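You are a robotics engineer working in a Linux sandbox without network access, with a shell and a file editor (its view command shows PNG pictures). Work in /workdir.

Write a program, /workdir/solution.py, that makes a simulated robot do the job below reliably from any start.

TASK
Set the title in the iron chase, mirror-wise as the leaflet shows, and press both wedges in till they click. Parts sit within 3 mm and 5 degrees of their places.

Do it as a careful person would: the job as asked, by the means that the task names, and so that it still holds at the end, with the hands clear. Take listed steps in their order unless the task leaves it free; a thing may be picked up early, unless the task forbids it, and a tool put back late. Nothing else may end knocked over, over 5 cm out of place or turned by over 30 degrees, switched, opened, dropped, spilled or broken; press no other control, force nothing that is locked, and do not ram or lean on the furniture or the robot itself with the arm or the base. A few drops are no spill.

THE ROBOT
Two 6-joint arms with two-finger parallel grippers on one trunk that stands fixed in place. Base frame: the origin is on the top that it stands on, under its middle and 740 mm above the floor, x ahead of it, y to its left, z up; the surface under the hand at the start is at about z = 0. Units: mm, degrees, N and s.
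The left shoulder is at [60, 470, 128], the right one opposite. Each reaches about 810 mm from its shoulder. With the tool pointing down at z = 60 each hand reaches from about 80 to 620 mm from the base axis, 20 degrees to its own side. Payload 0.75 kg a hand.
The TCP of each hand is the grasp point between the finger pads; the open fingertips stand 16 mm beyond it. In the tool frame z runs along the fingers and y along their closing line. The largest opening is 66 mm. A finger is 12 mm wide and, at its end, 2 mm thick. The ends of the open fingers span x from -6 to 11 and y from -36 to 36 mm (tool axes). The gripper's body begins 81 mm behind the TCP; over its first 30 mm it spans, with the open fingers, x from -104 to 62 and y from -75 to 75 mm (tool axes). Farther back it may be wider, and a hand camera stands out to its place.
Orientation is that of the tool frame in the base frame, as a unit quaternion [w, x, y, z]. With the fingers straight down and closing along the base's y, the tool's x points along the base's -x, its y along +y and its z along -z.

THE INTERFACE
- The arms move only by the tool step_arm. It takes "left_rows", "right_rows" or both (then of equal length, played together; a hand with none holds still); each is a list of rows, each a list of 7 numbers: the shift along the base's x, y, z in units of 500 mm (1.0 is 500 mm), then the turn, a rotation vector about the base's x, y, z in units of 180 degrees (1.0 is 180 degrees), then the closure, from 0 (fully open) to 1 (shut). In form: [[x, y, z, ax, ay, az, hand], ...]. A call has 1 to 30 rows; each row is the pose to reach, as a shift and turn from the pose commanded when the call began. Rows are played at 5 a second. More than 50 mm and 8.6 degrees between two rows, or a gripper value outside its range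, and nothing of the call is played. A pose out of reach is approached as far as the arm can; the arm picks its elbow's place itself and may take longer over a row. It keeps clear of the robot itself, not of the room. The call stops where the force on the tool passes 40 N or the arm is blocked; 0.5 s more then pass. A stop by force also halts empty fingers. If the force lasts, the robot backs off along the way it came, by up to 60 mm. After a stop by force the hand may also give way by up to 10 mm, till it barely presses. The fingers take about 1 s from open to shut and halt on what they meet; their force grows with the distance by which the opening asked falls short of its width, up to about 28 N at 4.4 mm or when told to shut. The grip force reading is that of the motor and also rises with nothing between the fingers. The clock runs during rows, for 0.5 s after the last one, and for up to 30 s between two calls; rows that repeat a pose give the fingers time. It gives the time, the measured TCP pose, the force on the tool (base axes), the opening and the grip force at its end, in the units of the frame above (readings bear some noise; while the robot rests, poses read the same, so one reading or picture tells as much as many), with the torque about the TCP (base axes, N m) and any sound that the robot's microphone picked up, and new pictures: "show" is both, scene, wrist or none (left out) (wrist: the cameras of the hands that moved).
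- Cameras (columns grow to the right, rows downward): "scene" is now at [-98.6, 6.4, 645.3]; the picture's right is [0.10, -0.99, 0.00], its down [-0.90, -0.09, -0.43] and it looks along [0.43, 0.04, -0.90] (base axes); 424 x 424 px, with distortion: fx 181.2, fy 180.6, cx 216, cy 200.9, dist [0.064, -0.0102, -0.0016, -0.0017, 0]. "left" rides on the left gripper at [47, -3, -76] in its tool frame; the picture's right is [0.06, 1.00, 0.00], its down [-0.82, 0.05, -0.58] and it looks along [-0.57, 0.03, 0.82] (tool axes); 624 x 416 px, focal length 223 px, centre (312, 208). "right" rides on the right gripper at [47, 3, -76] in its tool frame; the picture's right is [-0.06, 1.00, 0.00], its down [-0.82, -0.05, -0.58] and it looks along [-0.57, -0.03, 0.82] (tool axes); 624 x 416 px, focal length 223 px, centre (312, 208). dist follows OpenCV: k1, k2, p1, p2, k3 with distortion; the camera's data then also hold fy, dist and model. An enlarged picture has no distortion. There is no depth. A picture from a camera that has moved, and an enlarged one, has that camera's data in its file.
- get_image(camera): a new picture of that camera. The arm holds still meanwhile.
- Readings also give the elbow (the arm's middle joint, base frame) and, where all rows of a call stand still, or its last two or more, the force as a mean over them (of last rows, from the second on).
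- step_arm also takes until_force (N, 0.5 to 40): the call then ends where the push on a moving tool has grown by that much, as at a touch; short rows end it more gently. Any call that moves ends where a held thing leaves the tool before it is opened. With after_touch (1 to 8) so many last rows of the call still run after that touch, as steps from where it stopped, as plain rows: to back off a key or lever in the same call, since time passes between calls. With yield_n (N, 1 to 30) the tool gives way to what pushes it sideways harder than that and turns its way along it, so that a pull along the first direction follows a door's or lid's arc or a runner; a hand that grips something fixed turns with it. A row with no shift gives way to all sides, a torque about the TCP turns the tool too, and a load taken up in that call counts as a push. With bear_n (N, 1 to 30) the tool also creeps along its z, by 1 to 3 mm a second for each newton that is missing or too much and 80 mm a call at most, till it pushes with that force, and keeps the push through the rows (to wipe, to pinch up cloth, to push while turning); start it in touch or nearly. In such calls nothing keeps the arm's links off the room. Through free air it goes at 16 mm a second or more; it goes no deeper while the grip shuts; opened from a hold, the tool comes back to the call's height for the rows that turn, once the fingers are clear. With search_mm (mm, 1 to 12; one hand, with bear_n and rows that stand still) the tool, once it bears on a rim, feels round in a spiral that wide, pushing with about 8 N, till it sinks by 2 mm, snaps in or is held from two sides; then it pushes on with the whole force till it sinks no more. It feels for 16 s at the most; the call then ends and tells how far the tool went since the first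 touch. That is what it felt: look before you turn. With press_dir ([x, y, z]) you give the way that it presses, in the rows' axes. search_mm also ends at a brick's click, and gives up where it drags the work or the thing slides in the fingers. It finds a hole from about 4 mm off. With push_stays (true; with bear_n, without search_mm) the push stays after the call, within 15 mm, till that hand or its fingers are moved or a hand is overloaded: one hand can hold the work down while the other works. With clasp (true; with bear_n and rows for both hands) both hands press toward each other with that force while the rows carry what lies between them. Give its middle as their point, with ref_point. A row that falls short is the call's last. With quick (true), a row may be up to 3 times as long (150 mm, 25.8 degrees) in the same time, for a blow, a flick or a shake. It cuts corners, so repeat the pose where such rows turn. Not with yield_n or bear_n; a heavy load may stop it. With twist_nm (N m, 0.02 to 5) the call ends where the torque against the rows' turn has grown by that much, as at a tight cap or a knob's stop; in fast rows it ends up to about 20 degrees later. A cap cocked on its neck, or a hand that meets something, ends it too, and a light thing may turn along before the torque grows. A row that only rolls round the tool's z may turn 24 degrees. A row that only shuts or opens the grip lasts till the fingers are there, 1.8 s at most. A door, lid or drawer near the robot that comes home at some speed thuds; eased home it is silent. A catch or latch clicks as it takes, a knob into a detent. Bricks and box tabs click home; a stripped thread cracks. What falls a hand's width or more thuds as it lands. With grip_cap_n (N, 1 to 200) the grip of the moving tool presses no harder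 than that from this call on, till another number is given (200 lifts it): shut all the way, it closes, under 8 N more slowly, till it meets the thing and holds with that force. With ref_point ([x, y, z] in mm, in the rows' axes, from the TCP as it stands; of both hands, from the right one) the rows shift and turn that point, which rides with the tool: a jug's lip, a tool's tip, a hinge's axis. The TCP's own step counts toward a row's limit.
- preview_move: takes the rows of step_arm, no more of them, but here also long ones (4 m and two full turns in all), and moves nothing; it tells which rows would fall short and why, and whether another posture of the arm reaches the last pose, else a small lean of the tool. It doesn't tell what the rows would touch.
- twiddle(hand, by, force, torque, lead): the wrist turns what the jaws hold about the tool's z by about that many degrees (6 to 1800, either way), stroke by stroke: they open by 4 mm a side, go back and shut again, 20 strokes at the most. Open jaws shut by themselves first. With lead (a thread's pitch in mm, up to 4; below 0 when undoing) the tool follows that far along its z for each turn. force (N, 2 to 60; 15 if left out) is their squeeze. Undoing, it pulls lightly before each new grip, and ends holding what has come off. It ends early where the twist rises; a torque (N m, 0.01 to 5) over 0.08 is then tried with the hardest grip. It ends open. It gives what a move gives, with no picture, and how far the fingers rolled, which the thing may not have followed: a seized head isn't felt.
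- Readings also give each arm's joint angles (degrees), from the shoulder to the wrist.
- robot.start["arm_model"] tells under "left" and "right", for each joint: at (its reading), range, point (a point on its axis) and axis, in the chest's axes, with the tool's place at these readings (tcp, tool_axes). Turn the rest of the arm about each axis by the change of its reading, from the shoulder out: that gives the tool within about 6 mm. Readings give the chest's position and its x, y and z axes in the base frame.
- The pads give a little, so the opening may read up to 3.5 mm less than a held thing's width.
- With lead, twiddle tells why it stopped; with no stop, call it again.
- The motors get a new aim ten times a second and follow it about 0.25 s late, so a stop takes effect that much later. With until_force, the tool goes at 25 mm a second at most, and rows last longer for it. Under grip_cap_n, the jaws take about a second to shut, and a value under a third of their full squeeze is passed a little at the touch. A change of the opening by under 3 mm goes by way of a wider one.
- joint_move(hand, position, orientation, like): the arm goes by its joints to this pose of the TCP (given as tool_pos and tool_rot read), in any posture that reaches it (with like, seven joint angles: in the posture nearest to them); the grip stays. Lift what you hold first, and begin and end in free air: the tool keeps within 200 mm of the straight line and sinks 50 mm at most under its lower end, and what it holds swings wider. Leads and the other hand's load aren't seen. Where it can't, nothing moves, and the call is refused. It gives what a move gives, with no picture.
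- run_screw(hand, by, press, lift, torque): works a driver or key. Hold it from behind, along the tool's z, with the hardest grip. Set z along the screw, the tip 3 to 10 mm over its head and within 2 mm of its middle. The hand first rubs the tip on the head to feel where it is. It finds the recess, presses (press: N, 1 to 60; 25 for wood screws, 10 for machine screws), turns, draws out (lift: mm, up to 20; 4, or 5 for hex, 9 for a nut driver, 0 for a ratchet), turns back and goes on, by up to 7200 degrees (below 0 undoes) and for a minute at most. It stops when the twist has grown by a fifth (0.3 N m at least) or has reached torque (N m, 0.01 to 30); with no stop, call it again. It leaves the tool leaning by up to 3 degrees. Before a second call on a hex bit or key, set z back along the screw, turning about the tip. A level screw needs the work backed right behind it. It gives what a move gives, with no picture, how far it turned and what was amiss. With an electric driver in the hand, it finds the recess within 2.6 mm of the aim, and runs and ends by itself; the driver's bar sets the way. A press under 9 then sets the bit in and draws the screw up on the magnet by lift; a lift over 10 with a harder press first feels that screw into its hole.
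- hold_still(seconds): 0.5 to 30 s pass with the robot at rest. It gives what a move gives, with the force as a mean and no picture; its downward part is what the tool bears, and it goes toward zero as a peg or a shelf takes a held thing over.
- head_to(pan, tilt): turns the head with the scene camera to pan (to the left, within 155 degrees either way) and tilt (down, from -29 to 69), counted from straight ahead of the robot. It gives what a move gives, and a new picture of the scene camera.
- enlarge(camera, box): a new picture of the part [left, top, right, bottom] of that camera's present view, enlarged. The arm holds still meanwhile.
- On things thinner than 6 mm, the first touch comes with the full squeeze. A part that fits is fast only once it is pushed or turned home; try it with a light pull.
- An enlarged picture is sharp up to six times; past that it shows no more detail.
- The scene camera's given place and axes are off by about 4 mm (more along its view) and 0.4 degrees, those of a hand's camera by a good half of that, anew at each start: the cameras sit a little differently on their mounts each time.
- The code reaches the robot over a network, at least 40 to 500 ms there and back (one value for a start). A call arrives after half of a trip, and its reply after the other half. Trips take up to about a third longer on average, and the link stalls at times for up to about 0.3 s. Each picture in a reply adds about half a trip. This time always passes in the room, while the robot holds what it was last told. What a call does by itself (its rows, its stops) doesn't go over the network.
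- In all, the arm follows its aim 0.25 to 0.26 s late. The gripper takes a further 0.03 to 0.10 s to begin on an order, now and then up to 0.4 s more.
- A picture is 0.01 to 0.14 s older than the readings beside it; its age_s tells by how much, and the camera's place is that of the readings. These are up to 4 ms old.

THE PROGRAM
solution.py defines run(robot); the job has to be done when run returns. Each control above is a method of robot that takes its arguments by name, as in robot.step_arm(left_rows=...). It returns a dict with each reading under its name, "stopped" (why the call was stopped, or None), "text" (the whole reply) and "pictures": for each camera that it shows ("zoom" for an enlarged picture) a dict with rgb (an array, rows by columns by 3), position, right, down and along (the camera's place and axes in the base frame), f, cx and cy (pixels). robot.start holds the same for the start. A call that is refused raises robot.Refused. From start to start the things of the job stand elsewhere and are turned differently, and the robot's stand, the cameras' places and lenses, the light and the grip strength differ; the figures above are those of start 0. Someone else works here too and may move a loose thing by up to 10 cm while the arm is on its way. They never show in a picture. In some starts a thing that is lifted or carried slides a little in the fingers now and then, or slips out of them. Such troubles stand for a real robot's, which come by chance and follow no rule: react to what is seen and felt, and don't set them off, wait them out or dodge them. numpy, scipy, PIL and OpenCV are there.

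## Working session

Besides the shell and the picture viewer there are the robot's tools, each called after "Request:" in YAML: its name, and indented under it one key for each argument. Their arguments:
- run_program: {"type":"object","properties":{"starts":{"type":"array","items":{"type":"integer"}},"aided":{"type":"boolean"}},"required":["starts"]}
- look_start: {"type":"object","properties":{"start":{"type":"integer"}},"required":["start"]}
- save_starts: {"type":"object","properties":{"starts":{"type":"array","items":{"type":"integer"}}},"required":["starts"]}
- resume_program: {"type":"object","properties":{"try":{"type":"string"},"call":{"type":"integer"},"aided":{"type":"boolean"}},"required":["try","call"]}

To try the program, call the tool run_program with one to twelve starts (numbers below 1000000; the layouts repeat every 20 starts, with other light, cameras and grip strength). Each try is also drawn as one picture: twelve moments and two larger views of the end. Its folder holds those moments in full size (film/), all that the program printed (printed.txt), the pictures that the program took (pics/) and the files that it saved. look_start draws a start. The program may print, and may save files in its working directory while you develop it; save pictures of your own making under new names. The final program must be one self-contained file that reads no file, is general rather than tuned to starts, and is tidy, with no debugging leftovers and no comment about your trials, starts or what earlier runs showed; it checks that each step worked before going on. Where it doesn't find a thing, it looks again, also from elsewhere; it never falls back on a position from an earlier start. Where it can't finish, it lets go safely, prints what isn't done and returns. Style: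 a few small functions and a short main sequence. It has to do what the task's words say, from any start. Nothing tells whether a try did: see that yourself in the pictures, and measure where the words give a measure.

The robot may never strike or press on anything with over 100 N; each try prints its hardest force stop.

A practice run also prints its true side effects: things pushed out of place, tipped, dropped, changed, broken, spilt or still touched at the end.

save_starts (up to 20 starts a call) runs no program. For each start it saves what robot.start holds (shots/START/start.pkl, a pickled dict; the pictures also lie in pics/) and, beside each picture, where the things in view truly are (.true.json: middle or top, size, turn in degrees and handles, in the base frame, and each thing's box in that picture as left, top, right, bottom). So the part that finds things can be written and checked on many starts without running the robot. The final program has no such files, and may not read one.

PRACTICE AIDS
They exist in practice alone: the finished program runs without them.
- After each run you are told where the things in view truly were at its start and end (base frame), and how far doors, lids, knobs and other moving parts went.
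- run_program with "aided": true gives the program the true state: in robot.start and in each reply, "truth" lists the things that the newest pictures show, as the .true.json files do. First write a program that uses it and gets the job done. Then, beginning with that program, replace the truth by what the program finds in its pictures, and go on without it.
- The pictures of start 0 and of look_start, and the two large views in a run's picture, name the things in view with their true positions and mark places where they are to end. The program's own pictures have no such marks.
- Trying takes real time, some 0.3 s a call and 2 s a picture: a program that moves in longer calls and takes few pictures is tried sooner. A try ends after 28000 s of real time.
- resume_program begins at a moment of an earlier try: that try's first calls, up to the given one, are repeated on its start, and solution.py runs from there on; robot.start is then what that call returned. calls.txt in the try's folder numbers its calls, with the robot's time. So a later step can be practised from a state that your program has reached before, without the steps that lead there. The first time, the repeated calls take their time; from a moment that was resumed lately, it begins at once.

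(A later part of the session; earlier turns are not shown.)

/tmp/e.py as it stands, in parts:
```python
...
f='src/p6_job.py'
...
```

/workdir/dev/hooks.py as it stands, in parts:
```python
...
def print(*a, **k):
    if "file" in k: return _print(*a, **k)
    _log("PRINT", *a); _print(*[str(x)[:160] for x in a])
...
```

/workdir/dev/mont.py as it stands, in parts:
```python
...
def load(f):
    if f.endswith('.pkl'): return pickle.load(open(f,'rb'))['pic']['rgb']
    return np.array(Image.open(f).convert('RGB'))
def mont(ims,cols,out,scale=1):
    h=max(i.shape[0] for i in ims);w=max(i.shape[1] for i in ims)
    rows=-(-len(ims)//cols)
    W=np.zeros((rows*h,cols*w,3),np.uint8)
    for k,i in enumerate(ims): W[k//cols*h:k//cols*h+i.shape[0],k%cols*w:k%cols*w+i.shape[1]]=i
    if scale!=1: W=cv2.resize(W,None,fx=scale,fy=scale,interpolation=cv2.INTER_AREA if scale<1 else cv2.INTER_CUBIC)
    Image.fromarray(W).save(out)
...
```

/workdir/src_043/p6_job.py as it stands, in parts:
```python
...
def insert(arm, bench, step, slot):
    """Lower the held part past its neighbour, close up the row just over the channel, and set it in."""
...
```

Request:
run_program:
  starts: [408,409,410,411,412,413,414,415,416,417,418,419]
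  aided: false

```text
start 408: the program ran to its end; ended at 543 s after 476 calls; force stops 1, the hardest at 40 N; side effects: none; picture: runs/043_start408/film.png
truly, at the start (base frame, mm): iron chase middle [121.0, 118.0, 9.0], turned 98.0 degrees; letter m type middle [356.0, 7.0, 12.0], turned 147.0 degrees; letter u type middle [210.0, -14.0, 12.0], turned -105.0 degrees; letter b type middle [380.0, 197.0, 12.0], turned 62.0 degrees; letter l type middle [361.0, 317.0, 12.0], turned -41.0 degrees; letter a type middle [258.0, 351.0, 12.0], turned -38.0 degrees; rosette type middle [101.0, -155.0, 12.0], turned 21.0 degrees; wooden spacer middle [377.0, 126.0, 10.0], turned -147.0 degrees; wooden spacer middle [270.0, 103.0, 10.0], turned 24.0 degrees; red wedge middle [310.0, -40.0, 11.0], turned -100.0 degrees; orange wedge middle [242.0, 177.0, 11.0], turned -136.0 degrees; title leaflet middle [487.0, 92.0, 147.0], turned -90.0 degrees; red handle middle [305.0, -225.0, 45.0], turned -90.0 degrees; blue handle middle [235.0, -225.0, 45.0], turned -90.0 degrees; green handle middle [375.0, -225.0, 45.0], turned -90.0 degrees; white handle middle [335.0, -290.0, 45.0], turned -90.0 degrees
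truly, at the end (base frame, mm): iron chase middle [121.0, 118.0, 9.0], turned 98.0 degrees; letter m type middle [105.0, 58.0, 20.0], turned 98.0 degrees; letter u type middle [101.0, 85.0, 20.0], turned 98.0 degrees; letter b type middle [98.0, 108.0, 20.0], turned 98.0 degrees; letter l type middle [95.0, 130.0, 20.0], turned 98.0 degrees; letter a type middle [91.0, 154.0, 20.0], turned 98.0 degrees; rosette type middle [149.0, 113.0, 20.0], turned 98.0 degrees; wooden spacer middle [145.0, 150.0, 18.0], turned -82.0 degrees; wooden spacer middle [155.0, 76.0, 18.0], turned -82.0 degrees; red wedge middle [88.0, 178.0, 19.0], turned -82.0 degrees; orange wedge middle [140.0, 185.0, 19.0], turned 98.0 degrees; iron tool stand middle [310.0, -470.0, 17.0], turned -90.0 degrees; tool leaflet middle [481.0, -470.0, 147.0], turned -90.0 degrees; ferrule middle [225.0, -415.0, 7.0], turned -90.0 degrees; ferrule middle [225.0, -470.0, 7.0], turned -90.0 degrees; ferrule middle [225.0, -360.0, 7.0], turned -90.0 degrees
Looking again: the left arm was stopped
The title is set, and both wedges have clicked.

start 409: the program ran to its end; ended at 686 s after 546 calls; force stops 0; side effects: none; picture: runs/043_start409/film.png
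truly, at the start (base frame, mm): iron chase middle [263.0, 34.0, 9.0], turned 161.0 degrees; letter m type middle [449.0, -307.0, 12.0], turned -68.0 degrees; letter u type middle [380.0, 173.0, 12.0], turned 174.0 degrees; letter b type middle [319.0, -121.0, 12.0], turned 22.0 degrees; letter l type middle [160.0, 197.0, 12.0], turned 15.0 degrees; letter a type middle [381.0, 248.0, 12.0], turned -171.0 degrees; rosette type middle [364.0, -183.0, 12.0], turned 57.0 degrees; wooden spacer middle [288.0, 227.0, 10.0], turned 108.0 degrees; wooden spacer middle [76.0, -14.0, 10.0], turned -85.0 degrees; red wedge middle [223.0, -91.0, 11.0], turned 48.0 degrees; orange wedge middle [131.0, 321.0, 11.0], turned -137.0 degrees; title leaflet middle [482.0, -29.0, 147.0], turned -90.0 degrees; green handle middle [375.0, -325.0, 45.0], turned -90.0 degrees; red handle middle [305.0, -325.0, 45.0], turned -90.0 degrees; blue handle middle [235.0, -325.0, 45.0], turned -90.0 degrees; white handle middle [335.0, -390.0, 45.0], turned -90.0 degrees
truly, at the end (base frame, mm): iron chase middle [263.0, 34.0, 9.0], turned 161.0 degrees; letter m type middle [309.0, -7.0, 20.0], turned 161.0 degrees; letter u type middle [284.0, 2.0, 20.0], turned 161.0 degrees; letter b type middle [261.0, 10.0, 20.0], turned 161.0 degrees; letter l type middle [240.0, 17.0, 20.0], turned 161.0 degrees; letter a type middle [217.0, 25.0, 20.0], turned 161.0 degrees; rosette type middle [281.0, 58.0, 20.0], turned 161.0 degrees; wooden spacer middle [316.0, 45.0, 18.0], turned 161.0 degrees; wooden spacer middle [246.0, 70.0, 18.0], turned 161.0 degrees; red wedge middle [195.0, 33.0, 19.0], turned 161.0 degrees; orange wedge middle [212.0, 82.0, 19.0], turned 161.0 degrees; yellow handle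 middle [235.0, -390.0, 45.0], turned -90.0 degrees; white handle middle [335.0, -390.0, 45.0], turned -90.0 degrees; blue handle middle [235.0, -325.0, 45.0], turned -90.0 degrees; red handle middle [305.0, -325.0, 45.0], turned -90.0 degrees; ferrule middle [225.0, -460.0, 7.0], turned -90.0 degrees
The title is set, and both wedges have clicked.

start 410: the program ran to its end; ended at 674 s after 568 calls; force stops 0; side effects: none; picture: runs/043_start410/film.png
truly, at the start (base frame, mm): iron chase middle [228.0, 22.0, 9.0], turned -172.0 degrees; letter m type middle [90.0, 82.0, 12.0], turned -105.0 degrees; letter u type middle [264.0, 134.0, 12.0], turned -162.0 degrees; letter b type middle [203.0, 163.0, 12.0], turned -180.0 degrees; letter l type middle [121.0, 230.0, 12.0], turned 103.0 degrees; letter a type middle [103.0, -141.0, 12.0], turned -19.0 degrees; rosette type middle [204.0, -132.0, 12.0], turned 157.0 degrees; wooden spacer middle [159.0, 341.0, 10.0], turned 164.0 degrees; wooden spacer middle [288.0, -189.0, 10.0], turned 81.0 degrees; red wedge middle [118.0, -217.0, 11.0], turned -121.0 degrees; orange wedge middle [241.0, 196.0, 11.0], turned -12.0 degrees; title leaflet middle [416.0, 28.0, 147.0], turned -94.0 degrees; green handle middle [325.0, -275.0, 45.0], turned -90.0 degrees; red handle middle [255.0, -275.0, 45.0], turned -90.0 degrees; blue handle middle [185.0, -275.0, 45.0], turned -90.0 degrees; white handle middle [285.0, -340.0, 45.0], turned -90.0 degrees
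truly, at the end (base frame, mm): iron chase middle [228.0, 22.0, 9.0], turned -172.0 degrees; letter m type middle [288.0, 6.0, 20.0], turned -172.0 degrees; letter u type middle [261.0, 2.0, 20.0], turned -172.0 degrees; letter b type middle [238.0, -1.0, 20.0], turned -172.0 degrees; letter l type middle [216.0, -4.0, 20.0], turned -172.0 degrees; letter a type middle [192.0, -7.0, 20.0], turned -172.0 degrees; rosette type middle [233.0, 52.0, 20.0], turned -172.0 degrees; wooden spacer middle [270.0, 57.0, 18.0], turned 8.0 degrees; wooden spacer middle [197.0, 46.0, 18.0], turned 8.0 degrees; red wedge middle [169.0, -10.0, 19.0], turned 8.0 degrees; orange wedge middle [162.0, 41.0, 19.0], turned 8.0 degrees; tool leaflet middle [431.0, -520.0, 147.0], turned -90.0 degrees; white handle middle [285.0, -340.0, 45.0], turned -90.0 degrees; iron tool stand middle [260.0, -520.0, 17.0], turned -90.0 degrees; yellow handle middle [185.0, -340.0, 45.0], turned -90.0 degrees; ferrule middle [175.0, -465.0, 7.0], turned -90.0 degrees
Looking again: the red wedge is not where it was
The title is set, and both wedges have clicked.

start 411: the program ran to its end; ended at 522 s after 463 calls; force stops 0; side effects: none; picture: runs/043_start411/film.png
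truly, at the start (base frame, mm): iron chase middle [307.0, 164.0, 9.0], turned -71.0 degrees; letter m type middle [289.0, -4.0, 12.0], turned 128.0 degrees; letter u type middle [358.0, 322.0, 12.0], turned -148.0 degrees; letter b type middle [203.0, -107.0, 12.0], turned 91.0 degrees; letter l type middle [174.0, 185.0, 12.0], turned 173.0 degrees; letter a type middle [234.0, 308.0, 12.0], turned 164.0 degrees; rosette type middle [309.0, -169.0, 12.0], turned 25.0 degrees; wooden spacer middle [258.0, 360.0, 10.0], turned -177.0 degrees; wooden spacer middle [155.0, -22.0, 10.0], turned -169.0 degrees; red wedge middle [140.0, 67.0, 11.0], turned -131.0 degrees; orange wedge middle [211.0, 30.0, 11.0], turned -15.0 degrees; title leaflet middle [472.0, -6.0, 147.0], turned -89.0 degrees; red handle middle [305.0, -275.0, 45.0], turned -90.0 degrees; blue handle middle [235.0, -275.0, 45.0], turned -90.0 degrees; green handle middle [375.0, -275.0, 45.0], turned -90.0 degrees; white handle middle [335.0, -340.0, 45.0], turned -90.0 degrees
truly, at the end (base frame, mm): iron chase middle [307.0, 164.0, 9.0], turned -71.0 degrees; letter m type middle [312.0, 226.0, 20.0], turned -71.0 degrees; letter u type middle [320.0, 200.0, 20.0], turned -71.0 degrees; letter b type middle [328.0, 177.0, 20.0], turned -71.0 degrees; letter l type middle [335.0, 155.0, 20.0], turned -71.0 degrees; letter a type middle [343.0, 132.0, 20.0], turned -71.0 degrees; rosette type middle [277.0, 163.0, 20.0], turned -71.0 degrees; wooden spacer middle [266.0, 198.0, 18.0], turned 109.0 degrees; wooden spacer middle [290.0, 127.0, 18.0], turned 109.0 degrees; red wedge middle [350.0, 111.0, 19.0], turned -71.0 degrees; orange wedge middle [301.0, 95.0, 19.0], turned -71.0 degrees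; yellow handle middle [235.0, -340.0, 45.0], turned -90.0 degrees; white handle middle [335.0, -340.0, 45.0], turned -90.0 degrees; iron tool stand middle [310.0, -520.0, 17.0], turned -90.0 degrees; ferrule middle [225.0, -465.0, 7.0], turned -90.0 degrees; ferrule middle [225.0, -410.0, 7.0], turned -90.0 degrees
The title is set, and both wedges have clicked.

start 412: the program ran to its end; ended at 594 s after 507 calls; force stops 0; side effects: none; picture: runs/043_start412/film.png
truly, at the start (base frame, mm): iron chase middle [321.0, -2.0, 9.0], turned -89.0 degrees; letter m type middle [199.0, -91.0, 12.0], turned -94.0 degrees; letter u type middle [492.0, 271.0, 12.0], turned 130.0 degrees; letter b type middle [270.0, -121.0, 12.0], turned -87.0 degrees; letter l type middle [189.0, 131.0, 12.0], turned -44.0 degrees; letter a type middle [364.0, 179.0, 12.0], turned 145.0 degrees; rosette type middle [164.0, -210.0, 12.0], turned -52.0 degrees; wooden spacer middle [252.0, 276.0, 10.0], turned 114.0 degrees; wooden spacer middle [166.0, 19.0, 10.0], turned -82.0 degrees; red wedge middle [276.0, -230.0, 11.0], turned -31.0 degrees; orange wedge middle [352.0, 241.0, 11.0], turned 55.0 degrees; title leaflet middle [469.0, -34.0, 147.0], turned -92.0 degrees; red handle middle [305.0, -325.0, 45.0], turned -90.0 degrees; green handle middle [375.0, -325.0, 45.0], turned -90.0 degrees; blue handle middle [235.0, -325.0, 45.0], turned -90.0 degrees; white handle middle [335.0, -390.0, 45.0], turned -90.0 degrees
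truly, at the end (base frame, mm): iron chase middle [321.0, -2.0, 9.0], turned -89.0 degrees; letter m type middle [343.0, 56.0, 20.0], turned -89.0 degrees; letter u type middle [344.0, 29.0, 20.0], turned -89.0 degrees; letter b type middle [345.0, 5.0, 20.0], turned -89.0 degrees; letter l type middle [345.0, -17.0, 20.0], turned -89.0 degrees; letter a type middle [346.0, -42.0, 20.0], turned -89.0 degrees; rosette type middle [293.0, 6.0, 20.0], turned 2.0 degrees; wooden spacer middle [294.0, -31.0, 18.0], turned 92.0 degrees; wooden spacer middle [292.0, 43.0, 18.0], turned -88.0 degrees; red wedge middle [347.0, -64.0, 19.0], turned -89.0 degrees; orange wedge middle [295.0, -66.0, 19.0], turned -88.0 degrees; yellow handle middle [235.0, -390.0, 45.0], turned -90.0 degrees; white handle middle [335.0, -390.0, 45.0], turned -90.0 degrees; blue handle middle [235.0, -325.0, 45.0], turned -90.0 degrees; red handle middle [305.0, -325.0, 45.0], turned -90.0 degrees; ferrule middle [225.0, -460.0, 7.0], turned -90.0 degrees
The title is set, and both wedges have clicked.

start 413: the program ran to its end; ended at 503 s after 494 calls; force stops 0; side effects: none; picture: runs/043_start413/film.png
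truly, at the start (base frame, mm): iron chase middle [251.0, -78.0, 9.0], turned 91.0 degrees; letter m type middle [313.0, -229.0, 12.0], turned 73.0 degrees; letter u type middle [463.0, 297.0, 12.0], turned 28.0 degrees; letter b type middle [249.0, 86.0, 12.0], turned 96.0 degrees; letter l type middle [139.0, 55.0, 12.0], turned -155.0 degrees; letter a type middle [372.0, 107.0, 12.0], turned 83.0 degrees; rosette type middle [147.0, -120.0, 12.0], turned -11.0 degrees; wooden spacer middle [290.0, 294.0, 10.0], turned -103.0 degrees; wooden spacer middle [352.0, -162.0, 10.0], turned -90.0 degrees; red wedge middle [95.0, -62.0, 11.0], turned 126.0 degrees; orange wedge middle [203.0, 253.0, 11.0], turned 51.0 degrees; title leaflet middle [482.0, 0.0, 147.0], turned -90.0 degrees; green handle middle [375.0, -325.0, 45.0], turned -90.0 degrees; red handle middle [305.0, -325.0, 45.0], turned -90.0 degrees; blue handle middle [235.0, -325.0, 45.0], turned -90.0 degrees; white handle middle [335.0, -390.0, 45.0], turned -90.0 degrees
truly, at the end (base frame, mm): iron chase middle [251.0, -78.0, 9.0], turned 91.0 degrees; letter m type middle [228.0, -136.0, 20.0], turned 91.0 degrees; letter u type middle [227.0, -109.0, 20.0], turned 91.0 degrees; letter b type middle [227.0, -85.0, 20.0], turned 92.0 degrees; letter l type middle [226.0, -63.0, 20.0], turned 92.0 degrees; letter a type middle [226.0, -38.0, 20.0], turned 92.0 degrees; rosette type middle [279.0, -86.0, 20.0], turned 1.0 degrees; wooden spacer middle [279.0, -123.0, 18.0], turned -89.0 degrees; wooden spacer middle [278.0, -49.0, 18.0], turned -89.0 degrees; red wedge middle [225.0, -15.0, 19.0], turned 92.0 degrees; orange wedge middle [277.0, -13.0, 19.0], turned -89.0 degrees; yellow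 handle middle [235.0, -390.0, 45.0], turned -90.0 degrees; white handle middle [335.0, -390.0, 45.0], turned -90.0 degrees; red handle middle [305.0, -325.0, 45.0], turned -90.0 degrees; blue handle middle [235.0, -325.0, 45.0], turned -90.0 degrees; ferrule middle [225.0, -460.0, 7.0], turned -90.0 degrees
Looking again: the letter M is not where it was
The title is set, and both wedges have clicked.

start 414: the program ran to its end; ended at 504 s after 470 calls; force stops 0; side effects: none; picture: runs/043_start414/film.png
truly, at the start (base frame, mm): iron chase middle [320.0, 7.0, 9.0], turned -100.0 degrees; letter m type middle [286.0, -173.0, 12.0], turned 154.0 degrees; letter u type middle [294.0, 264.0, 12.0], turned -174.0 degrees; letter b type middle [112.0, -154.0, 12.0], turned -147.0 degrees; letter l type middle [244.0, 243.0, 12.0], turned -102.0 degrees; letter a type middle [120.0, 156.0, 12.0], turned -153.0 degrees; rosette type middle [350.0, -278.0, 12.0], turned -33.0 degrees; wooden spacer middle [167.0, 93.0, 10.0], turned -169.0 degrees; wooden spacer middle [113.0, -27.0, 10.0], turned 143.0 degrees; red wedge middle [201.0, -174.0, 11.0], turned -134.0 degrees; orange wedge middle [358.0, 136.0, 11.0], turned -107.0 degrees; title leaflet middle [481.0, -7.0, 147.0], turned -90.0 degrees; red handle middle [305.0, -325.0, 45.0], turned -90.0 degrees; green handle middle [375.0, -325.0, 45.0], turned -90.0 degrees; blue handle middle [235.0, -325.0, 45.0], turned -90.0 degrees; white handle middle [335.0, -390.0, 45.0], turned -90.0 degrees
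truly, at the end (base frame, mm): iron chase middle [320.0, 7.0, 9.0], turned -100.0 degrees; letter m type middle [354.0, 60.0, 20.0], turned -100.0 degrees; letter u type middle [350.0, 33.0, 20.0], turned -100.0 degrees; letter b type middle [346.0, 9.0, 20.0], turned -100.0 degrees; letter l type middle [342.0, -12.0, 20.0], turned -100.0 degrees; letter a type middle [337.0, -36.0, 20.0], turned -100.0 degrees; rosette type middle [294.0, 21.0, 20.0], turned 80.0 degrees; wooden spacer middle [301.0, 57.0, 18.0], turned 80.0 degrees; wooden spacer middle [288.0, -16.0, 18.0], turned 80.0 degrees; red wedge middle [333.0, -59.0, 19.0], turned -100.0 degrees; orange wedge middle [282.0, -50.0, 19.0], turned 80.0 degrees; yellow handle middle [235.0, -390.0, 45.0], turned -90.0 degrees; white handle middle [335.0, -390.0, 45.0], turned -90.0 degrees; blue handle middle [235.0, -325.0, 45.0], turned -90.0 degrees; red handle middle [305.0, -325.0, 45.0], turned -90.0 degrees; ferrule middle [225.0, -460.0, 7.0], turned -90.0 degrees
Looking again: the letter L is not where it was
The title is set, and both wedges have clicked.

start 415: the program ran to its end; ended at 752 s after 687 calls; force stops 0; side effects: none; picture: runs/043_start415/film.png
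truly, at the start (base frame, mm): iron chase middle [295.0, 126.0, 9.0], turned -93.0 degrees; letter m type middle [166.0, -230.0, 12.0], turned 77.0 degrees; letter u type middle [333.0, -19.0, 12.0], turned -132.0 degrees; letter b type middle [115.0, 236.0, 12.0], turned 95.0 degrees; letter l type middle [128.0, 102.0, 12.0], turned -135.0 degrees; letter a type middle [276.0, 288.0, 12.0], turned 164.0 degrees; rosette type middle [325.0, -173.0, 12.0], turned -156.0 degrees; wooden spacer middle [338.0, 438.0, 10.0], turned -136.0 degrees; wooden spacer middle [179.0, -8.0, 10.0], turned -21.0 degrees; red wedge middle [299.0, -70.0, 11.0], turned -87.0 degrees; orange wedge middle [382.0, 54.0, 11.0], turned -25.0 degrees; title leaflet middle [482.0, 100.0, 147.0], turned -90.0 degrees; green handle middle [375.0, -225.0, 45.0], turned -90.0 degrees; red handle middle [305.0, -225.0, 45.0], turned -90.0 degrees; blue handle middle [235.0, -225.0, 45.0], turned -90.0 degrees; white handle middle [335.0, -290.0, 45.0], turned -90.0 degrees
truly, at the end (base frame, mm): iron chase middle [295.0, 126.0, 9.0], turned -93.0 degrees; letter m type middle [322.0, 181.0, 20.0], turned -93.0 degrees; letter u type middle [321.0, 154.0, 20.0], turned -93.0 degrees; letter b type middle [319.0, 130.0, 20.0], turned -94.0 degrees; letter l type middle [317.0, 108.0, 20.0], turned -94.0 degrees; letter a type middle [316.0, 83.0, 20.0], turned -93.0 degrees; rosette type middle [267.0, 136.0, 20.0], turned -3.0 degrees; wooden spacer middle [270.0, 173.0, 18.0], turned 87.0 degrees; wooden spacer middle [265.0, 99.0, 18.0], turned 87.0 degrees; red wedge middle [315.0, 61.0, 19.0], turned 87.0 degrees; orange wedge middle [263.0, 64.0, 19.0], turned 87.0 degrees; iron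 tool stand middle [310.0, -470.0, 17.0], turned -90.0 degrees; ferrule middle [225.0, -415.0, 7.0], turned -90.0 degrees; ferrule middle [225.0, -470.0, 7.0], turned -90.0 degrees; tool leaflet middle [481.0, -470.0, 147.0], turned -90.0 degrees; ferrule middle [225.0, -360.0, 7.0], turned -90.0 degrees
Looking again: the red wedge does not go into its channel
Looking again: the spacer is not where it was
The title is set, and both wedges have clicked.

start 416: the program ran to its end; ended at 618 s after 521 calls; force stops 0; side effects: none; picture: runs/043_start416/film.png
truly, at the start (base frame, mm): iron chase middle [247.0, -13.0, 9.0], turned 75.0 degrees; letter m type middle [62.0, -90.0, 12.0], turned 90.0 degrees; letter u type middle [121.0, 341.0, 12.0], turned -178.0 degrees; letter b type middle [86.0, 46.0, 12.0], turned -92.0 degrees; letter l type middle [155.0, 221.0, 12.0], turned 133.0 degrees; letter a type middle [267.0, 368.0, 12.0], turned 132.0 degrees; rosette type middle [15.0, -180.0, 12.0], turned 112.0 degrees; wooden spacer middle [300.0, 226.0, 10.0], turned 27.0 degrees; wooden spacer middle [209.0, -217.0, 10.0], turned -143.0 degrees; red wedge middle [259.0, -159.0, 11.0], turned 74.0 degrees; orange wedge middle [221.0, 244.0, 11.0], turned 67.0 degrees; title leaflet middle [425.0, 43.0, 147.0], turned -90.0 degrees; green handle middle [325.0, -275.0, 45.0], turned -90.0 degrees; red handle middle [255.0, -275.0, 45.0], turned -90.0 degrees; blue handle middle [185.0, -275.0, 45.0], turned -90.0 degrees; white handle middle [285.0, -340.0, 45.0], turned -90.0 degrees
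truly, at the end (base frame, mm): iron chase middle [247.0, -13.0, 9.0], turned 75.0 degrees; letter m type middle [209.0, -62.0, 20.0], turned 75.0 degrees; letter u type middle [216.0, -36.0, 20.0], turned 75.0 degrees; letter b type middle [222.0, -12.0, 20.0], turned 75.0 degrees; letter l type middle [228.0, 10.0, 20.0], turned 75.0 degrees; letter a type middle [235.0, 33.0, 20.0], turned 75.0 degrees; rosette type middle [271.0, -29.0, 20.0], turned 165.0 degrees; wooden spacer middle [262.0, -64.0, 18.0], turned 75.0 degrees; wooden spacer middle [281.0, 7.0, 18.0], turned -106.0 degrees; red wedge middle [241.0, 55.0, 19.0], turned 75.0 degrees; orange wedge middle [291.0, 41.0, 19.0], turned -106.0 degrees; tool leaflet middle [431.0, -520.0, 147.0], turned -90.0 degrees; white handle middle [285.0, -340.0, 45.0], turned -90.0 degrees; iron tool stand middle [260.0, -520.0, 17.0], turned -90.0 degrees; yellow handle middle [185.0, -340.0, 45.0], turned -90.0 degrees; ferrule middle [175.0, -465.0, 7.0], turned -90.0 degrees
Looking again: the letter L is not seen in the fingers
Looking again: the left arm was stopped
The title is set, and both wedges have clicked.

start 417: the program ran to its end; ended at 502 s after 475 calls; force stops 0; side effects: none; picture: runs/043_start417/film.png
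truly, at the start (base frame, mm): iron chase middle [286.0, -25.0, 9.0], turned -84.0 degrees; letter m type middle [215.0, -219.0, 12.0], turned -12.0 degrees; letter u type middle [187.0, -75.0, 12.0], turned -118.0 degrees; letter b type middle [140.0, -201.0, 12.0], turned -153.0 degrees; letter l type middle [78.0, 259.0, 12.0], turned 161.0 degrees; letter a type middle [306.0, 151.0, 12.0], turned -114.0 degrees; rosette type middle [99.0, -305.0, 12.0], turned 114.0 degrees; wooden spacer middle [218.0, 181.0, 10.0], turned -179.0 degrees; wooden spacer middle [336.0, -212.0, 10.0], turned 34.0 degrees; red wedge middle [211.0, -169.0, 11.0], turned 102.0 degrees; orange wedge middle [128.0, 31.0, 11.0], turned 126.0 degrees; title leaflet middle [459.0, 44.0, 147.0], turned -83.0 degrees; red handle middle [305.0, -325.0, 45.0], turned -90.0 degrees; blue handle middle [235.0, -325.0, 45.0], turned -90.0 degrees; green handle middle [375.0, -325.0, 45.0], turned -90.0 degrees; yellow handle middle [235.0, -390.0, 45.0], turned -90.0 degrees
truly, at the end (base frame, mm): iron chase middle [286.0, -25.0, 9.0], turned -84.0 degrees; letter m type middle [304.0, 35.0, 20.0], turned -84.0 degrees; letter u type middle [307.0, 8.0, 20.0], turned -84.0 degrees; letter b type middle [309.0, -16.0, 20.0], turned -84.0 degrees; letter l type middle [311.0, -38.0, 20.0], turned -84.0 degrees; letter a type middle [314.0, -63.0, 20.0], turned -84.0 degrees; rosette type middle [257.0, -19.0, 20.0], turned -174.0 degrees; wooden spacer middle [254.0, 18.0, 18.0], turned 96.0 degrees; wooden spacer middle [261.0, -56.0, 18.0], turned 96.0 degrees; red wedge middle [316.0, -86.0, 19.0], turned 96.0 degrees; orange wedge middle [264.0, -91.0, 19.0], turned 96.0 degrees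; yellow handle middle [235.0, -390.0, 45.0], turned -90.0 degrees; white handle middle [335.0, -390.0, 45.0], turned -90.0 degrees; red handle middle [305.0, -325.0, 45.0], turned -90.0 degrees; blue handle middle [235.0, -325.0, 45.0], turned -90.0 degrees; ferrule middle [225.0, -460.0, 7.0], turned -90.0 degrees
Looking again: the letter L is not where it was
The title is set, and both wedges have clicked.

start 418: the program ran to its end; ended at 655 s after 487 calls; force stops 0; side effects: none; picture: runs/043_start418/film.png
truly, at the start (base frame, mm): iron chase middle [241.0, -23.0, 9.0], turned -2.0 degrees; letter m type middle [347.0, -121.0, 12.0], turned -114.0 degrees; letter u type middle [402.0, 334.0, 12.0], turned -163.0 degrees; letter b type middle [68.0, -128.0, 12.0], turned 73.0 degrees; letter l type middle [467.0, 265.0, 12.0], turned -92.0 degrees; letter a type middle [159.0, 265.0, 12.0], turned 171.0 degrees; rosette type middle [251.0, -177.0, 12.0], turned 72.0 degrees; wooden spacer middle [159.0, 179.0, 10.0], turned 64.0 degrees; wooden spacer middle [211.0, -221.0, 10.0], turned -179.0 degrees; red wedge middle [281.0, 87.0, 11.0], turned 7.0 degrees; orange wedge middle [252.0, 292.0, 11.0], turned -132.0 degrees; title leaflet middle [470.0, 5.0, 147.0], turned -89.0 degrees; red handle middle [305.0, -325.0, 45.0], turned -90.0 degrees; blue handle middle [235.0, -325.0, 45.0], turned -90.0 degrees; green handle middle [375.0, -325.0, 45.0], turned -90.0 degrees; white handle middle [335.0, -390.0, 45.0], turned -90.0 degrees
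truly, at the end (base frame, mm): iron chase middle [241.0, -23.0, 9.0], turned -2.0 degrees; letter m type middle [184.0, 3.0, 20.0], turned -2.0 degrees; letter u type middle [212.0, 1.0, 20.0], turned -1.0 degrees; letter b type middle [236.0, 1.0, 20.0], turned -1.0 degrees; letter l type middle [258.0, 0.0, 20.0], turned -1.0 degrees; letter a type middle [282.0, -1.0, 20.0], turned -1.0 degrees; rosette type middle [231.0, -50.0, 20.0], turned -1.0 degrees; wooden spacer middle [194.0, -50.0, 18.0], turned -1.0 degrees; wooden spacer middle [268.0, -51.0, 18.0], turned 179.0 degrees; red wedge middle [305.0, -1.0, 19.0], turned -2.0 degrees; orange wedge middle [304.0, -53.0, 19.0], turned -1.0 degrees; yellow handle middle [235.0, -390.0, 45.0], turned -90.0 degrees; white handle middle [335.0, -390.0, 45.0], turned -90.0 degrees; red handle middle [305.0, -325.0, 45.0], turned -90.0 degrees; blue handle middle [235.0, -325.0, 45.0], turned -90.0 degrees; ferrule middle [225.0, -460.0, 7.0], turned -90.0 degrees
The title is set, and both wedges have clicked.

start 419: the program ran to its end; ended at 855 s after 703 calls; force stops 0; side effects: none; picture: runs/043_start419/film.png
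truly, at the start (base frame, mm): iron chase middle [333.0, 90.0, 9.0], turned -89.0 degrees; letter m type middle [197.0, 100.0, 12.0], turned -127.0 degrees; letter u type middle [92.0, 261.0, 12.0], turned -6.0 degrees; letter b type middle [307.0, -93.0, 12.0], turned 56.0 degrees; letter l type middle [239.0, 224.0, 12.0], turned 156.0 degrees; letter a type middle [143.0, 206.0, 12.0], turned 171.0 degrees; rosette type middle [475.0, -180.0, 12.0], turned 95.0 degrees; wooden spacer middle [312.0, 386.0, 10.0], turned -162.0 degrees; wooden spacer middle [153.0, -66.0, 10.0], turned -145.0 degrees; red wedge middle [354.0, -148.0, 11.0], turned -122.0 degrees; orange wedge middle [312.0, 245.0, 11.0], turned -100.0 degrees; title leaflet middle [482.0, 100.0, 147.0], turned -90.0 degrees; red handle middle [305.0, -225.0, 45.0], turned -90.0 degrees; blue handle middle [235.0, -225.0, 45.0], turned -90.0 degrees; green handle middle [375.0, -225.0, 45.0], turned -90.0 degrees; yellow handle middle [235.0, -290.0, 45.0], turned -90.0 degrees
truly, at the end (base frame, mm): iron chase middle [333.0, 90.0, 9.0], turned -89.0 degrees; letter m type middle [356.0, 147.0, 20.0], turned -90.0 degrees; letter u type middle [356.0, 120.0, 20.0], turned -90.0 degrees; letter b type middle [357.0, 96.0, 20.0], turned -90.0 degrees; letter l type middle [357.0, 74.0, 20.0], turned -89.0 degrees; letter a type middle [357.0, 50.0, 20.0], turned -89.0 degrees; rosette type middle [305.0, 98.0, 20.0], turned 1.0 degrees; wooden spacer middle [304.0, 135.0, 18.0], turned 90.0 degrees; wooden spacer middle [306.0, 60.0, 18.0], turned 91.0 degrees; red wedge middle [358.0, 26.0, 19.0], turned -90.0 degrees; orange wedge middle [306.0, 26.0, 19.0], turned 91.0 degrees; iron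 tool stand middle [310.0, -470.0, 17.0], turned -90.0 degrees; tool leaflet middle [482.0, -471.0, 147.0], turned -90.0 degrees; ferrule middle [225.0, -415.0, 7.0], turned -90.0 degrees; ferrule middle [225.0, -470.0, 7.0], turned -90.0 degrees; ferrule middle [225.0, -360.0, 7.0], turned -90.0 degrees
Looking again: the left arm was stopped
Looking again: the chase is not where it was
The title is set, and both wedges have clicked.
```

```bash
cd /workdir; ls runs/043_start415 | head -20; ls runs/043_start415/pics | wc -l; python3 - <<'E'
import numpy as np
D={
408:((121,118,98),[(105,58,98),(101,85,98),(98,108,98),(95,130,98),(91,154,98),(88,178,-82),(155,76,-82),(149,113,98),(145,150,-82),(140,185,98)]),
409:((263,34,161),[(309,-7,161),(284,2,161),(261,10,161),(240,17,161),(217,25,161),(195,33,161),(316,45,161),(281,58,161),(246,70,161),(212,82,161)]),
410:((228,22,-172),[(288,6,-172),(261,2,-172),(238,-1,-172),(216,-4,-172),(192,-7,-172),(169,-10,8),(270,57,8),(233,52,-172),(197,46,8),(162,41,8)]),
411:((307,164,-71),[(312,226,-71),(320,200,-71),(328,177,-71),(335,155,-71),(343,132,-71),(350,111,-71),(266,198,109),(277,163,-71),(290,127,109),(301,95,-71)]),
412:((321,-2,-89),[(343,56,-89),(344,29,-89),(345,5,-89),(345,-17,-89),(346,-42,-89),(347,-64,-89),(292,43,-88),(293,6,2),(294,-31,92),(295,-66,-88)]),
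413:((251,-78,91),[(228,-136,91),(227,-109,91),(227,-85,92),(226,-63,92),(226,-38,92),(225,-15,92),(279,-123,-89),(279,-86,1),(278,-49,-89),(277,-13,-89)]),
414:((320,7,-100),[(354,60,-100),(350,33,-100),(346,9,-100),(342,-12,-100),(337,-36,-100),(333,-59,-100),(301,57,80),(294,21,80),(288,-16,80),(282,-50,80)]),
415:((295,126,-93),[(322,181,-93),(321,154,-93),(319,130,-94),(317,108,-94),(316,83,-93),(315,61,87),(270,173,87),(267,136,-3),(265,99,87),(263,64,87)]),
416:((247,-13,75),[(209,-62,75),(216,-36,75),(222,-12,75),(228,10,75),(235,33,75),(241,55,75),(262,-64,75),(271,-29,165),(281,7,-106),(291,41,-106)]),
417:((286,-25,-84),[(304,35,-84),(307,8,-84),(309,-16,-84),(311,-38,-84),(314,-63,-84),(316,-86,96),(254,18,96),(257,-19,-174),(261,-56,96),(264,-91,96)]),
418:((241,-23,-2),[(184,3,-2),(212,1,-1),(236,1,-1),(258,0,-1),(282,-1,-1),(305,-1,-2),(194,-50,-1),(231,-50,-1),(268,-51,179),(304,-53,-1)]),
419:((333,90,-89),[(356,147,-90),(356,120,-90),(357,96,-90),(357,74,-89),(357,50,-89),(358,26,-90),(304,135,90),(305,98,1),(306,60,91),(306,26,91)]),
}
N=np.array([(-57.5,24),(-29.9,24),(-5.3,24),(17.3,24),(41.6,24),(64,24),(-45.6,-28.25),(-8.1,-28.25),(29.4,-28.25),(64,-28.25)])
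sym=[360]*5+[180,180,90,180,180]
for s,(c,P) in D.items():
    a=np.radians(c[2]);R=np.array([[np.cos(a),-np.sin(a)],[np.sin(a),np.cos(a)]])
    P=np.array(P,float);L=(P[:,:2]-c[:2])@R
    d=L-N; dy=[(p-c[2]+m/2)%m-m/2 for p,m in zip(P[:,2],sym)]
    print(s,'max',np.linalg.norm(d,axis=1).max().round(1),'yaw',np.abs(dy).max(),'dx',d[:,0].round(1))
E
```

```text
calls.txt
film
film.png
pics
printed.txt
solution.py
260
408 max 1.9 yaw 0.0 dx [ 0.3  0.  -1.4 -1.8 -1.8  0.  -0.7 -0.7 -1.1 -0.3]
409 max 1.6 yaw 0.0 dx [ 0.7 -0.4 -0.6 -1.1 -1.  -0.  -0.9 -1.1 -1.6 -0.2]
410 max 2.0 yaw 0.0 dx [ 0.3  0.  -1.4 -1.8 -1.9 -1.1 -0.9 -1.  -2.  -1.3]
411 max 1.0 yaw 0.0 dx [ 0.5  0.1 -0.2  0.3  0.4  0.1  0.1 -0.7  0.  -0.7]
412 max 1.9 yaw 1.0 dx [-0.1 -0.7 -1.3 -1.9 -1.2 -1.6  0.1 -0.4 -0.9 -0.5]
413 max 2.0 yaw 1.0 dx [-0.1 -0.7 -1.3 -1.9 -1.2 -0.6  0.1 -0.4 -0.9  0.5]
414 max 2.6 yaw 0.0 dx [-0.6 -0.9 -1.2 -2.4 -2.2 -1.3 -0.3 -1.2 -1.2 -1.3]
415 max 1.2 yaw 1.0 dx [ 1.2  0.6  0.  -0.5  0.2 -0.1 -0.  -0.4 -0.9 -0.4]
416 max 1.5 yaw 1.0 dx [ 0.3 -0.3 -0.2 -0.  -0.3  0.1  0.2 -1.1 -1.3 -0.5]
417 max 1.8 yaw 0.0 dx [-0.3 -0.7 -1.2 -1.8 -0.9 -0.2 -0.5 -0.9 -1.2 -0.7]
418 max 1.9 yaw 1.0 dx [-0.4  0.1 -0.5 -1.1 -1.4 -0.8 -0.4 -1.  -1.4  0. ]
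419 max 1.4 yaw 1.0 dx [ 0.9  0.3 -0.3 -0.9 -1.2  0.4  0.1 -0.4  0.1 -0.5]
```

View /workdir/runs/043_start415/film.png

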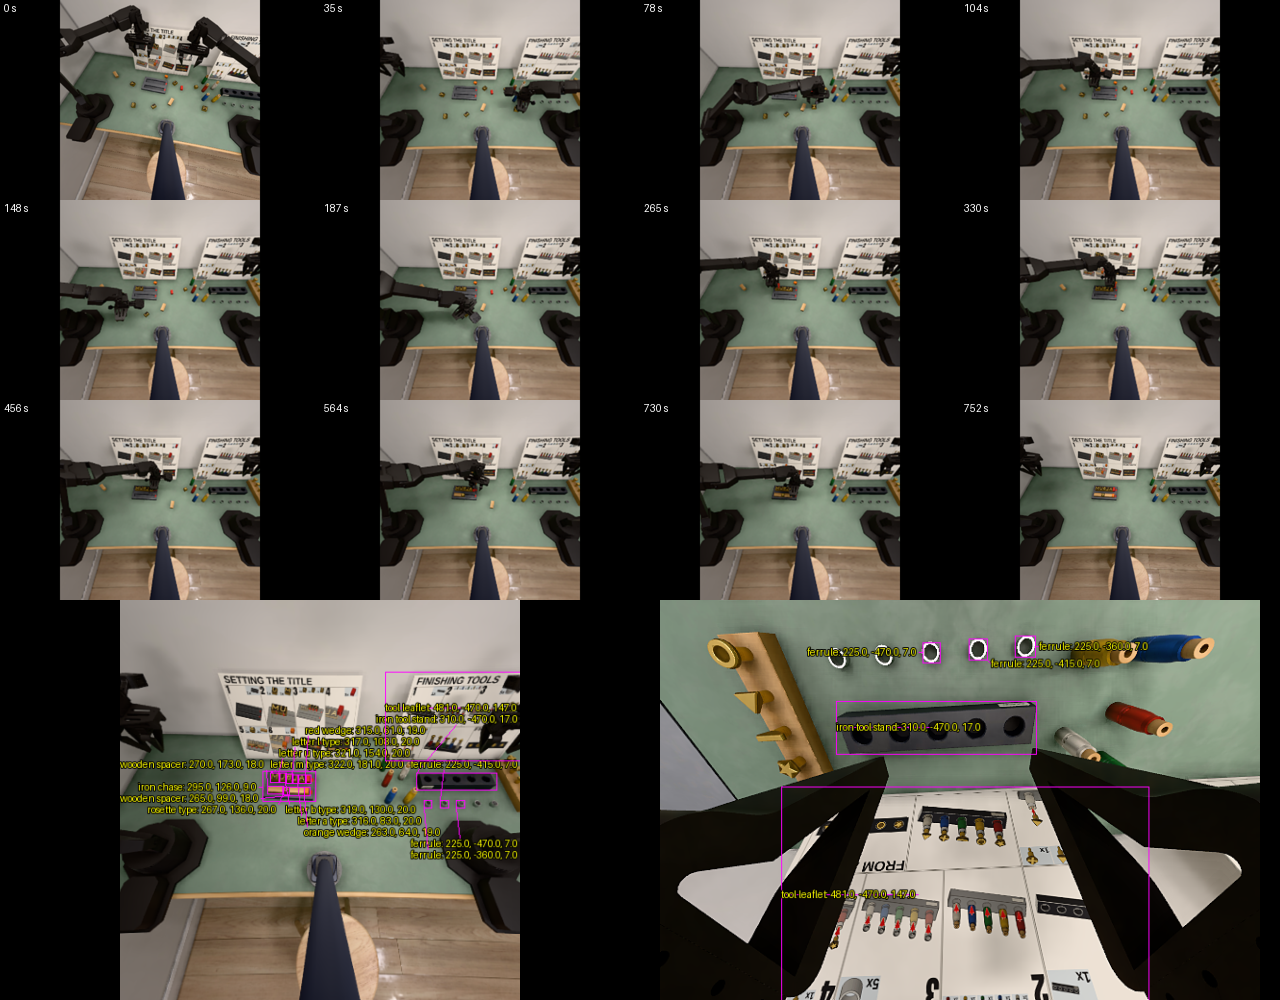

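```bash
cd /workdir && head -5 runs/043_start408/calls.txt | cut -c1-250; for s in 408 416 419 415; do echo == $s; grep -n -i -E "stop|left the|pop|snap|thud" runs/043_start$s/calls.txt | cut -c1-260 | head -20; done; ls runs/043_start408/pics | head -5; ls runs/043_start408/film
```

```text
1 1.2 s joint_move
2 2.4 s joint_move
3 2.6 s preview_move
4 5.0 s step_arm
5 5.2 s preview_move
== 408
== 416
== 419
== 415
000_left.json
000_left.png
000_right.json
000_right.png
000_scene.json
00_0s.png
01_37s.png
02_59s.png
03_86s.png
04_112s.png
05_142s.png
06_185s.png
07_233s.png
08_292s.png
09_375s.png
10_473s.png
11_543s.png
```

```bash
cd /workdir && for s in 408 416 419; do echo == $s; grep -n -B6 -A3 joint_move runs/043_start$s/calls.txt | tail -n +6 | grep -v preview | awk -F'[:-]' '{print $2}' | tr '\n' ';'; echo; done; ls runs/043_start408/pics | grep png | tr '\n' ' ' | cut -c1-1500; cat dev/mont.py | head -30
```

```text
== 408
;265 299.1 s step_arm;267 301.5 s step_arm;268 301.7 s enlarge;269 302.9 s step_arm;270 303.8 s joint_move;271 305.5 s hold_still;273 307.4 s step_arm;
== 416
;194 235.5 s step_arm;195 235.8 s enlarge;196 237.7 s hold_still;199 239.9 s step_arm;200 240.8 s joint_move;203 246.8 s step_arm;
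== 419
;29 47.0 s step_arm;30 47.2 s enlarge;33 50.6 s step_arm;34 51.4 s joint_move;35 53.1 s hold_still;
000_left.png 000_right.png 000_scene.png 008_scene.png 009_zoom.png 010_zoom.png 011_zoom.png 012_zoom.png 013_zoom.png 014_zoom.png 024_zoom.png 029_zoom.png 039_zoom.png 043_zoom.png 049_zoom.png 055_zoom.png 060_zoom.png 070_zoom.png 076_zoom.png 081_zoom.png 087_zoom.png 093_zoom.png 101_zoom.png 105_zoom.png 113_zoom.png 119_zoom.png 124_zoom.png 128_zoom.png 134_zoom.png 139_zoom.png 144_zoom.png 154_zoom.png 160_zoom.png 169_zoom.png 176_zoom.png 181_zoom.png 186_zoom.png 191_zoom.png 200_zoom.png 206_zoom.png 212_zoom.png 217_zoom.png 233_zoom.png 241_zoom.png 245_zoom.png 249_zoom.png 255_zoom.png 260_zoom.png 264_zoom.png 272_zoom.png 279_zoom.png 283_zoom.png 287_zoom.png 293_zoom.png 300_zoom.png 312_zoom.png 326_scene.png 327_zoom.png 328_zoom.png 329_zoom.png 330_zoom.png 331_zoom.png 332_zoom.png 340_zoom.png 345_zoom.png 349_zoom.png 355_zoom.png 360_zoom.png 365_zoom.png 369_zoom.png 381_zoom.png 386_zoom.png 392_zoom.png 397_zoom.png 402_zoom.png 415_zoom.png 419_zoom.png 432_zoom.png 437_zoom.png 441_zoom.png 446_zoom.png 451_zoom.png 462_zoom.png 466_zoom.png 475_zoom.png 480_zoom.png 486_zoom.png 491_zoom.png 496_zoom.png 504_zoom.png 512_scene.png 513_zoom.png 514_zoom.png 515_zoom.png 516_zoom.png 517_zoom.png 518_zoom.png 
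import sys,pickle,numpy as np,cv2
from PIL import Image
def load(f):
    if f.endswith('.pkl'): return pickle.load(open(f,'rb'))['pic']['rgb']
    return np.array(Image.open(f).convert('RGB'))
def mont(ims,cols,out,scale=1):
    h=max(i.shape[0] for i in ims);w=max(i.shape[1] for i in ims)
    rows=-(-len(ims)//cols)
    W=np.zeros((rows*h,cols*w,3),np.uint8)
    for k,i in enumerate(ims): W[k//cols*h:k//cols*h+i.shape[0],k%cols*w:k%cols*w+i.shape[1]]=i
    if scale!=1: W=cv2.resize(W,None,fx=scale,fy=scale,interpolation=cv2.INTER_AREA if scale<1 else cv2.INTER_CUBIC)
    Image.fromarray(W).save(out)
if __name__=='__main__':
    mont([load(f) for f in sys.argv[4:]],int(sys.argv[2]),sys.argv[1],float(sys.argv[3]))
```

```bash
cd /workdir && cat > dev/around.py <<'E'
import sys,glob,re
sys.path.insert(0,'dev')
from mont import *
run,specs=sys.argv[1],sys.argv[2:]
ims=[]
for sp in specs:
    s,c,a,b=sp.split(':');c=int(c)
    d=f'runs/{run}_start{s}'
    calls=[int(l.split()[0]) for l in open(d+'/calls.txt') if 'enlarge' in l]
    pics=sorted(glob.glob(d+'/pics/*_zoom.png'),key=lambda f:int(f.split('/')[-1].split('_')[0]))
    k=max(i for i,x in enumerate(calls) if x<=c)
    print(s,len(calls),len(pics),[(calls[i],pics[i].split('/')[-1]) for i in range(k-int(a),k+int(b)+1)])
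    for i in range(k-int(a),k+int(b)+1):
        im=load(pics[i]); ims.append(cv2.resize(im,(480,320),interpolation=cv2.INTER_AREA))
mont(ims,4,'pics/m.png')
E
python3 dev/around.py 043 408:268:3:0 416:195:3:0 419:30:3:0
```

```text
408 91 91 [(252, '283_zoom.png'), (256, '287_zoom.png'), (261, '293_zoom.png'), (268, '300_zoom.png')]
416 93 93 [(176, '201_zoom.png'), (184, '210_zoom.png'), (189, '215_zoom.png'), (195, '222_zoom.png')]
419 124 124 [(13, '014_zoom.png'), (21, '024_zoom.png'), (26, '030_zoom.png'), (30, '035_zoom.png')]
```

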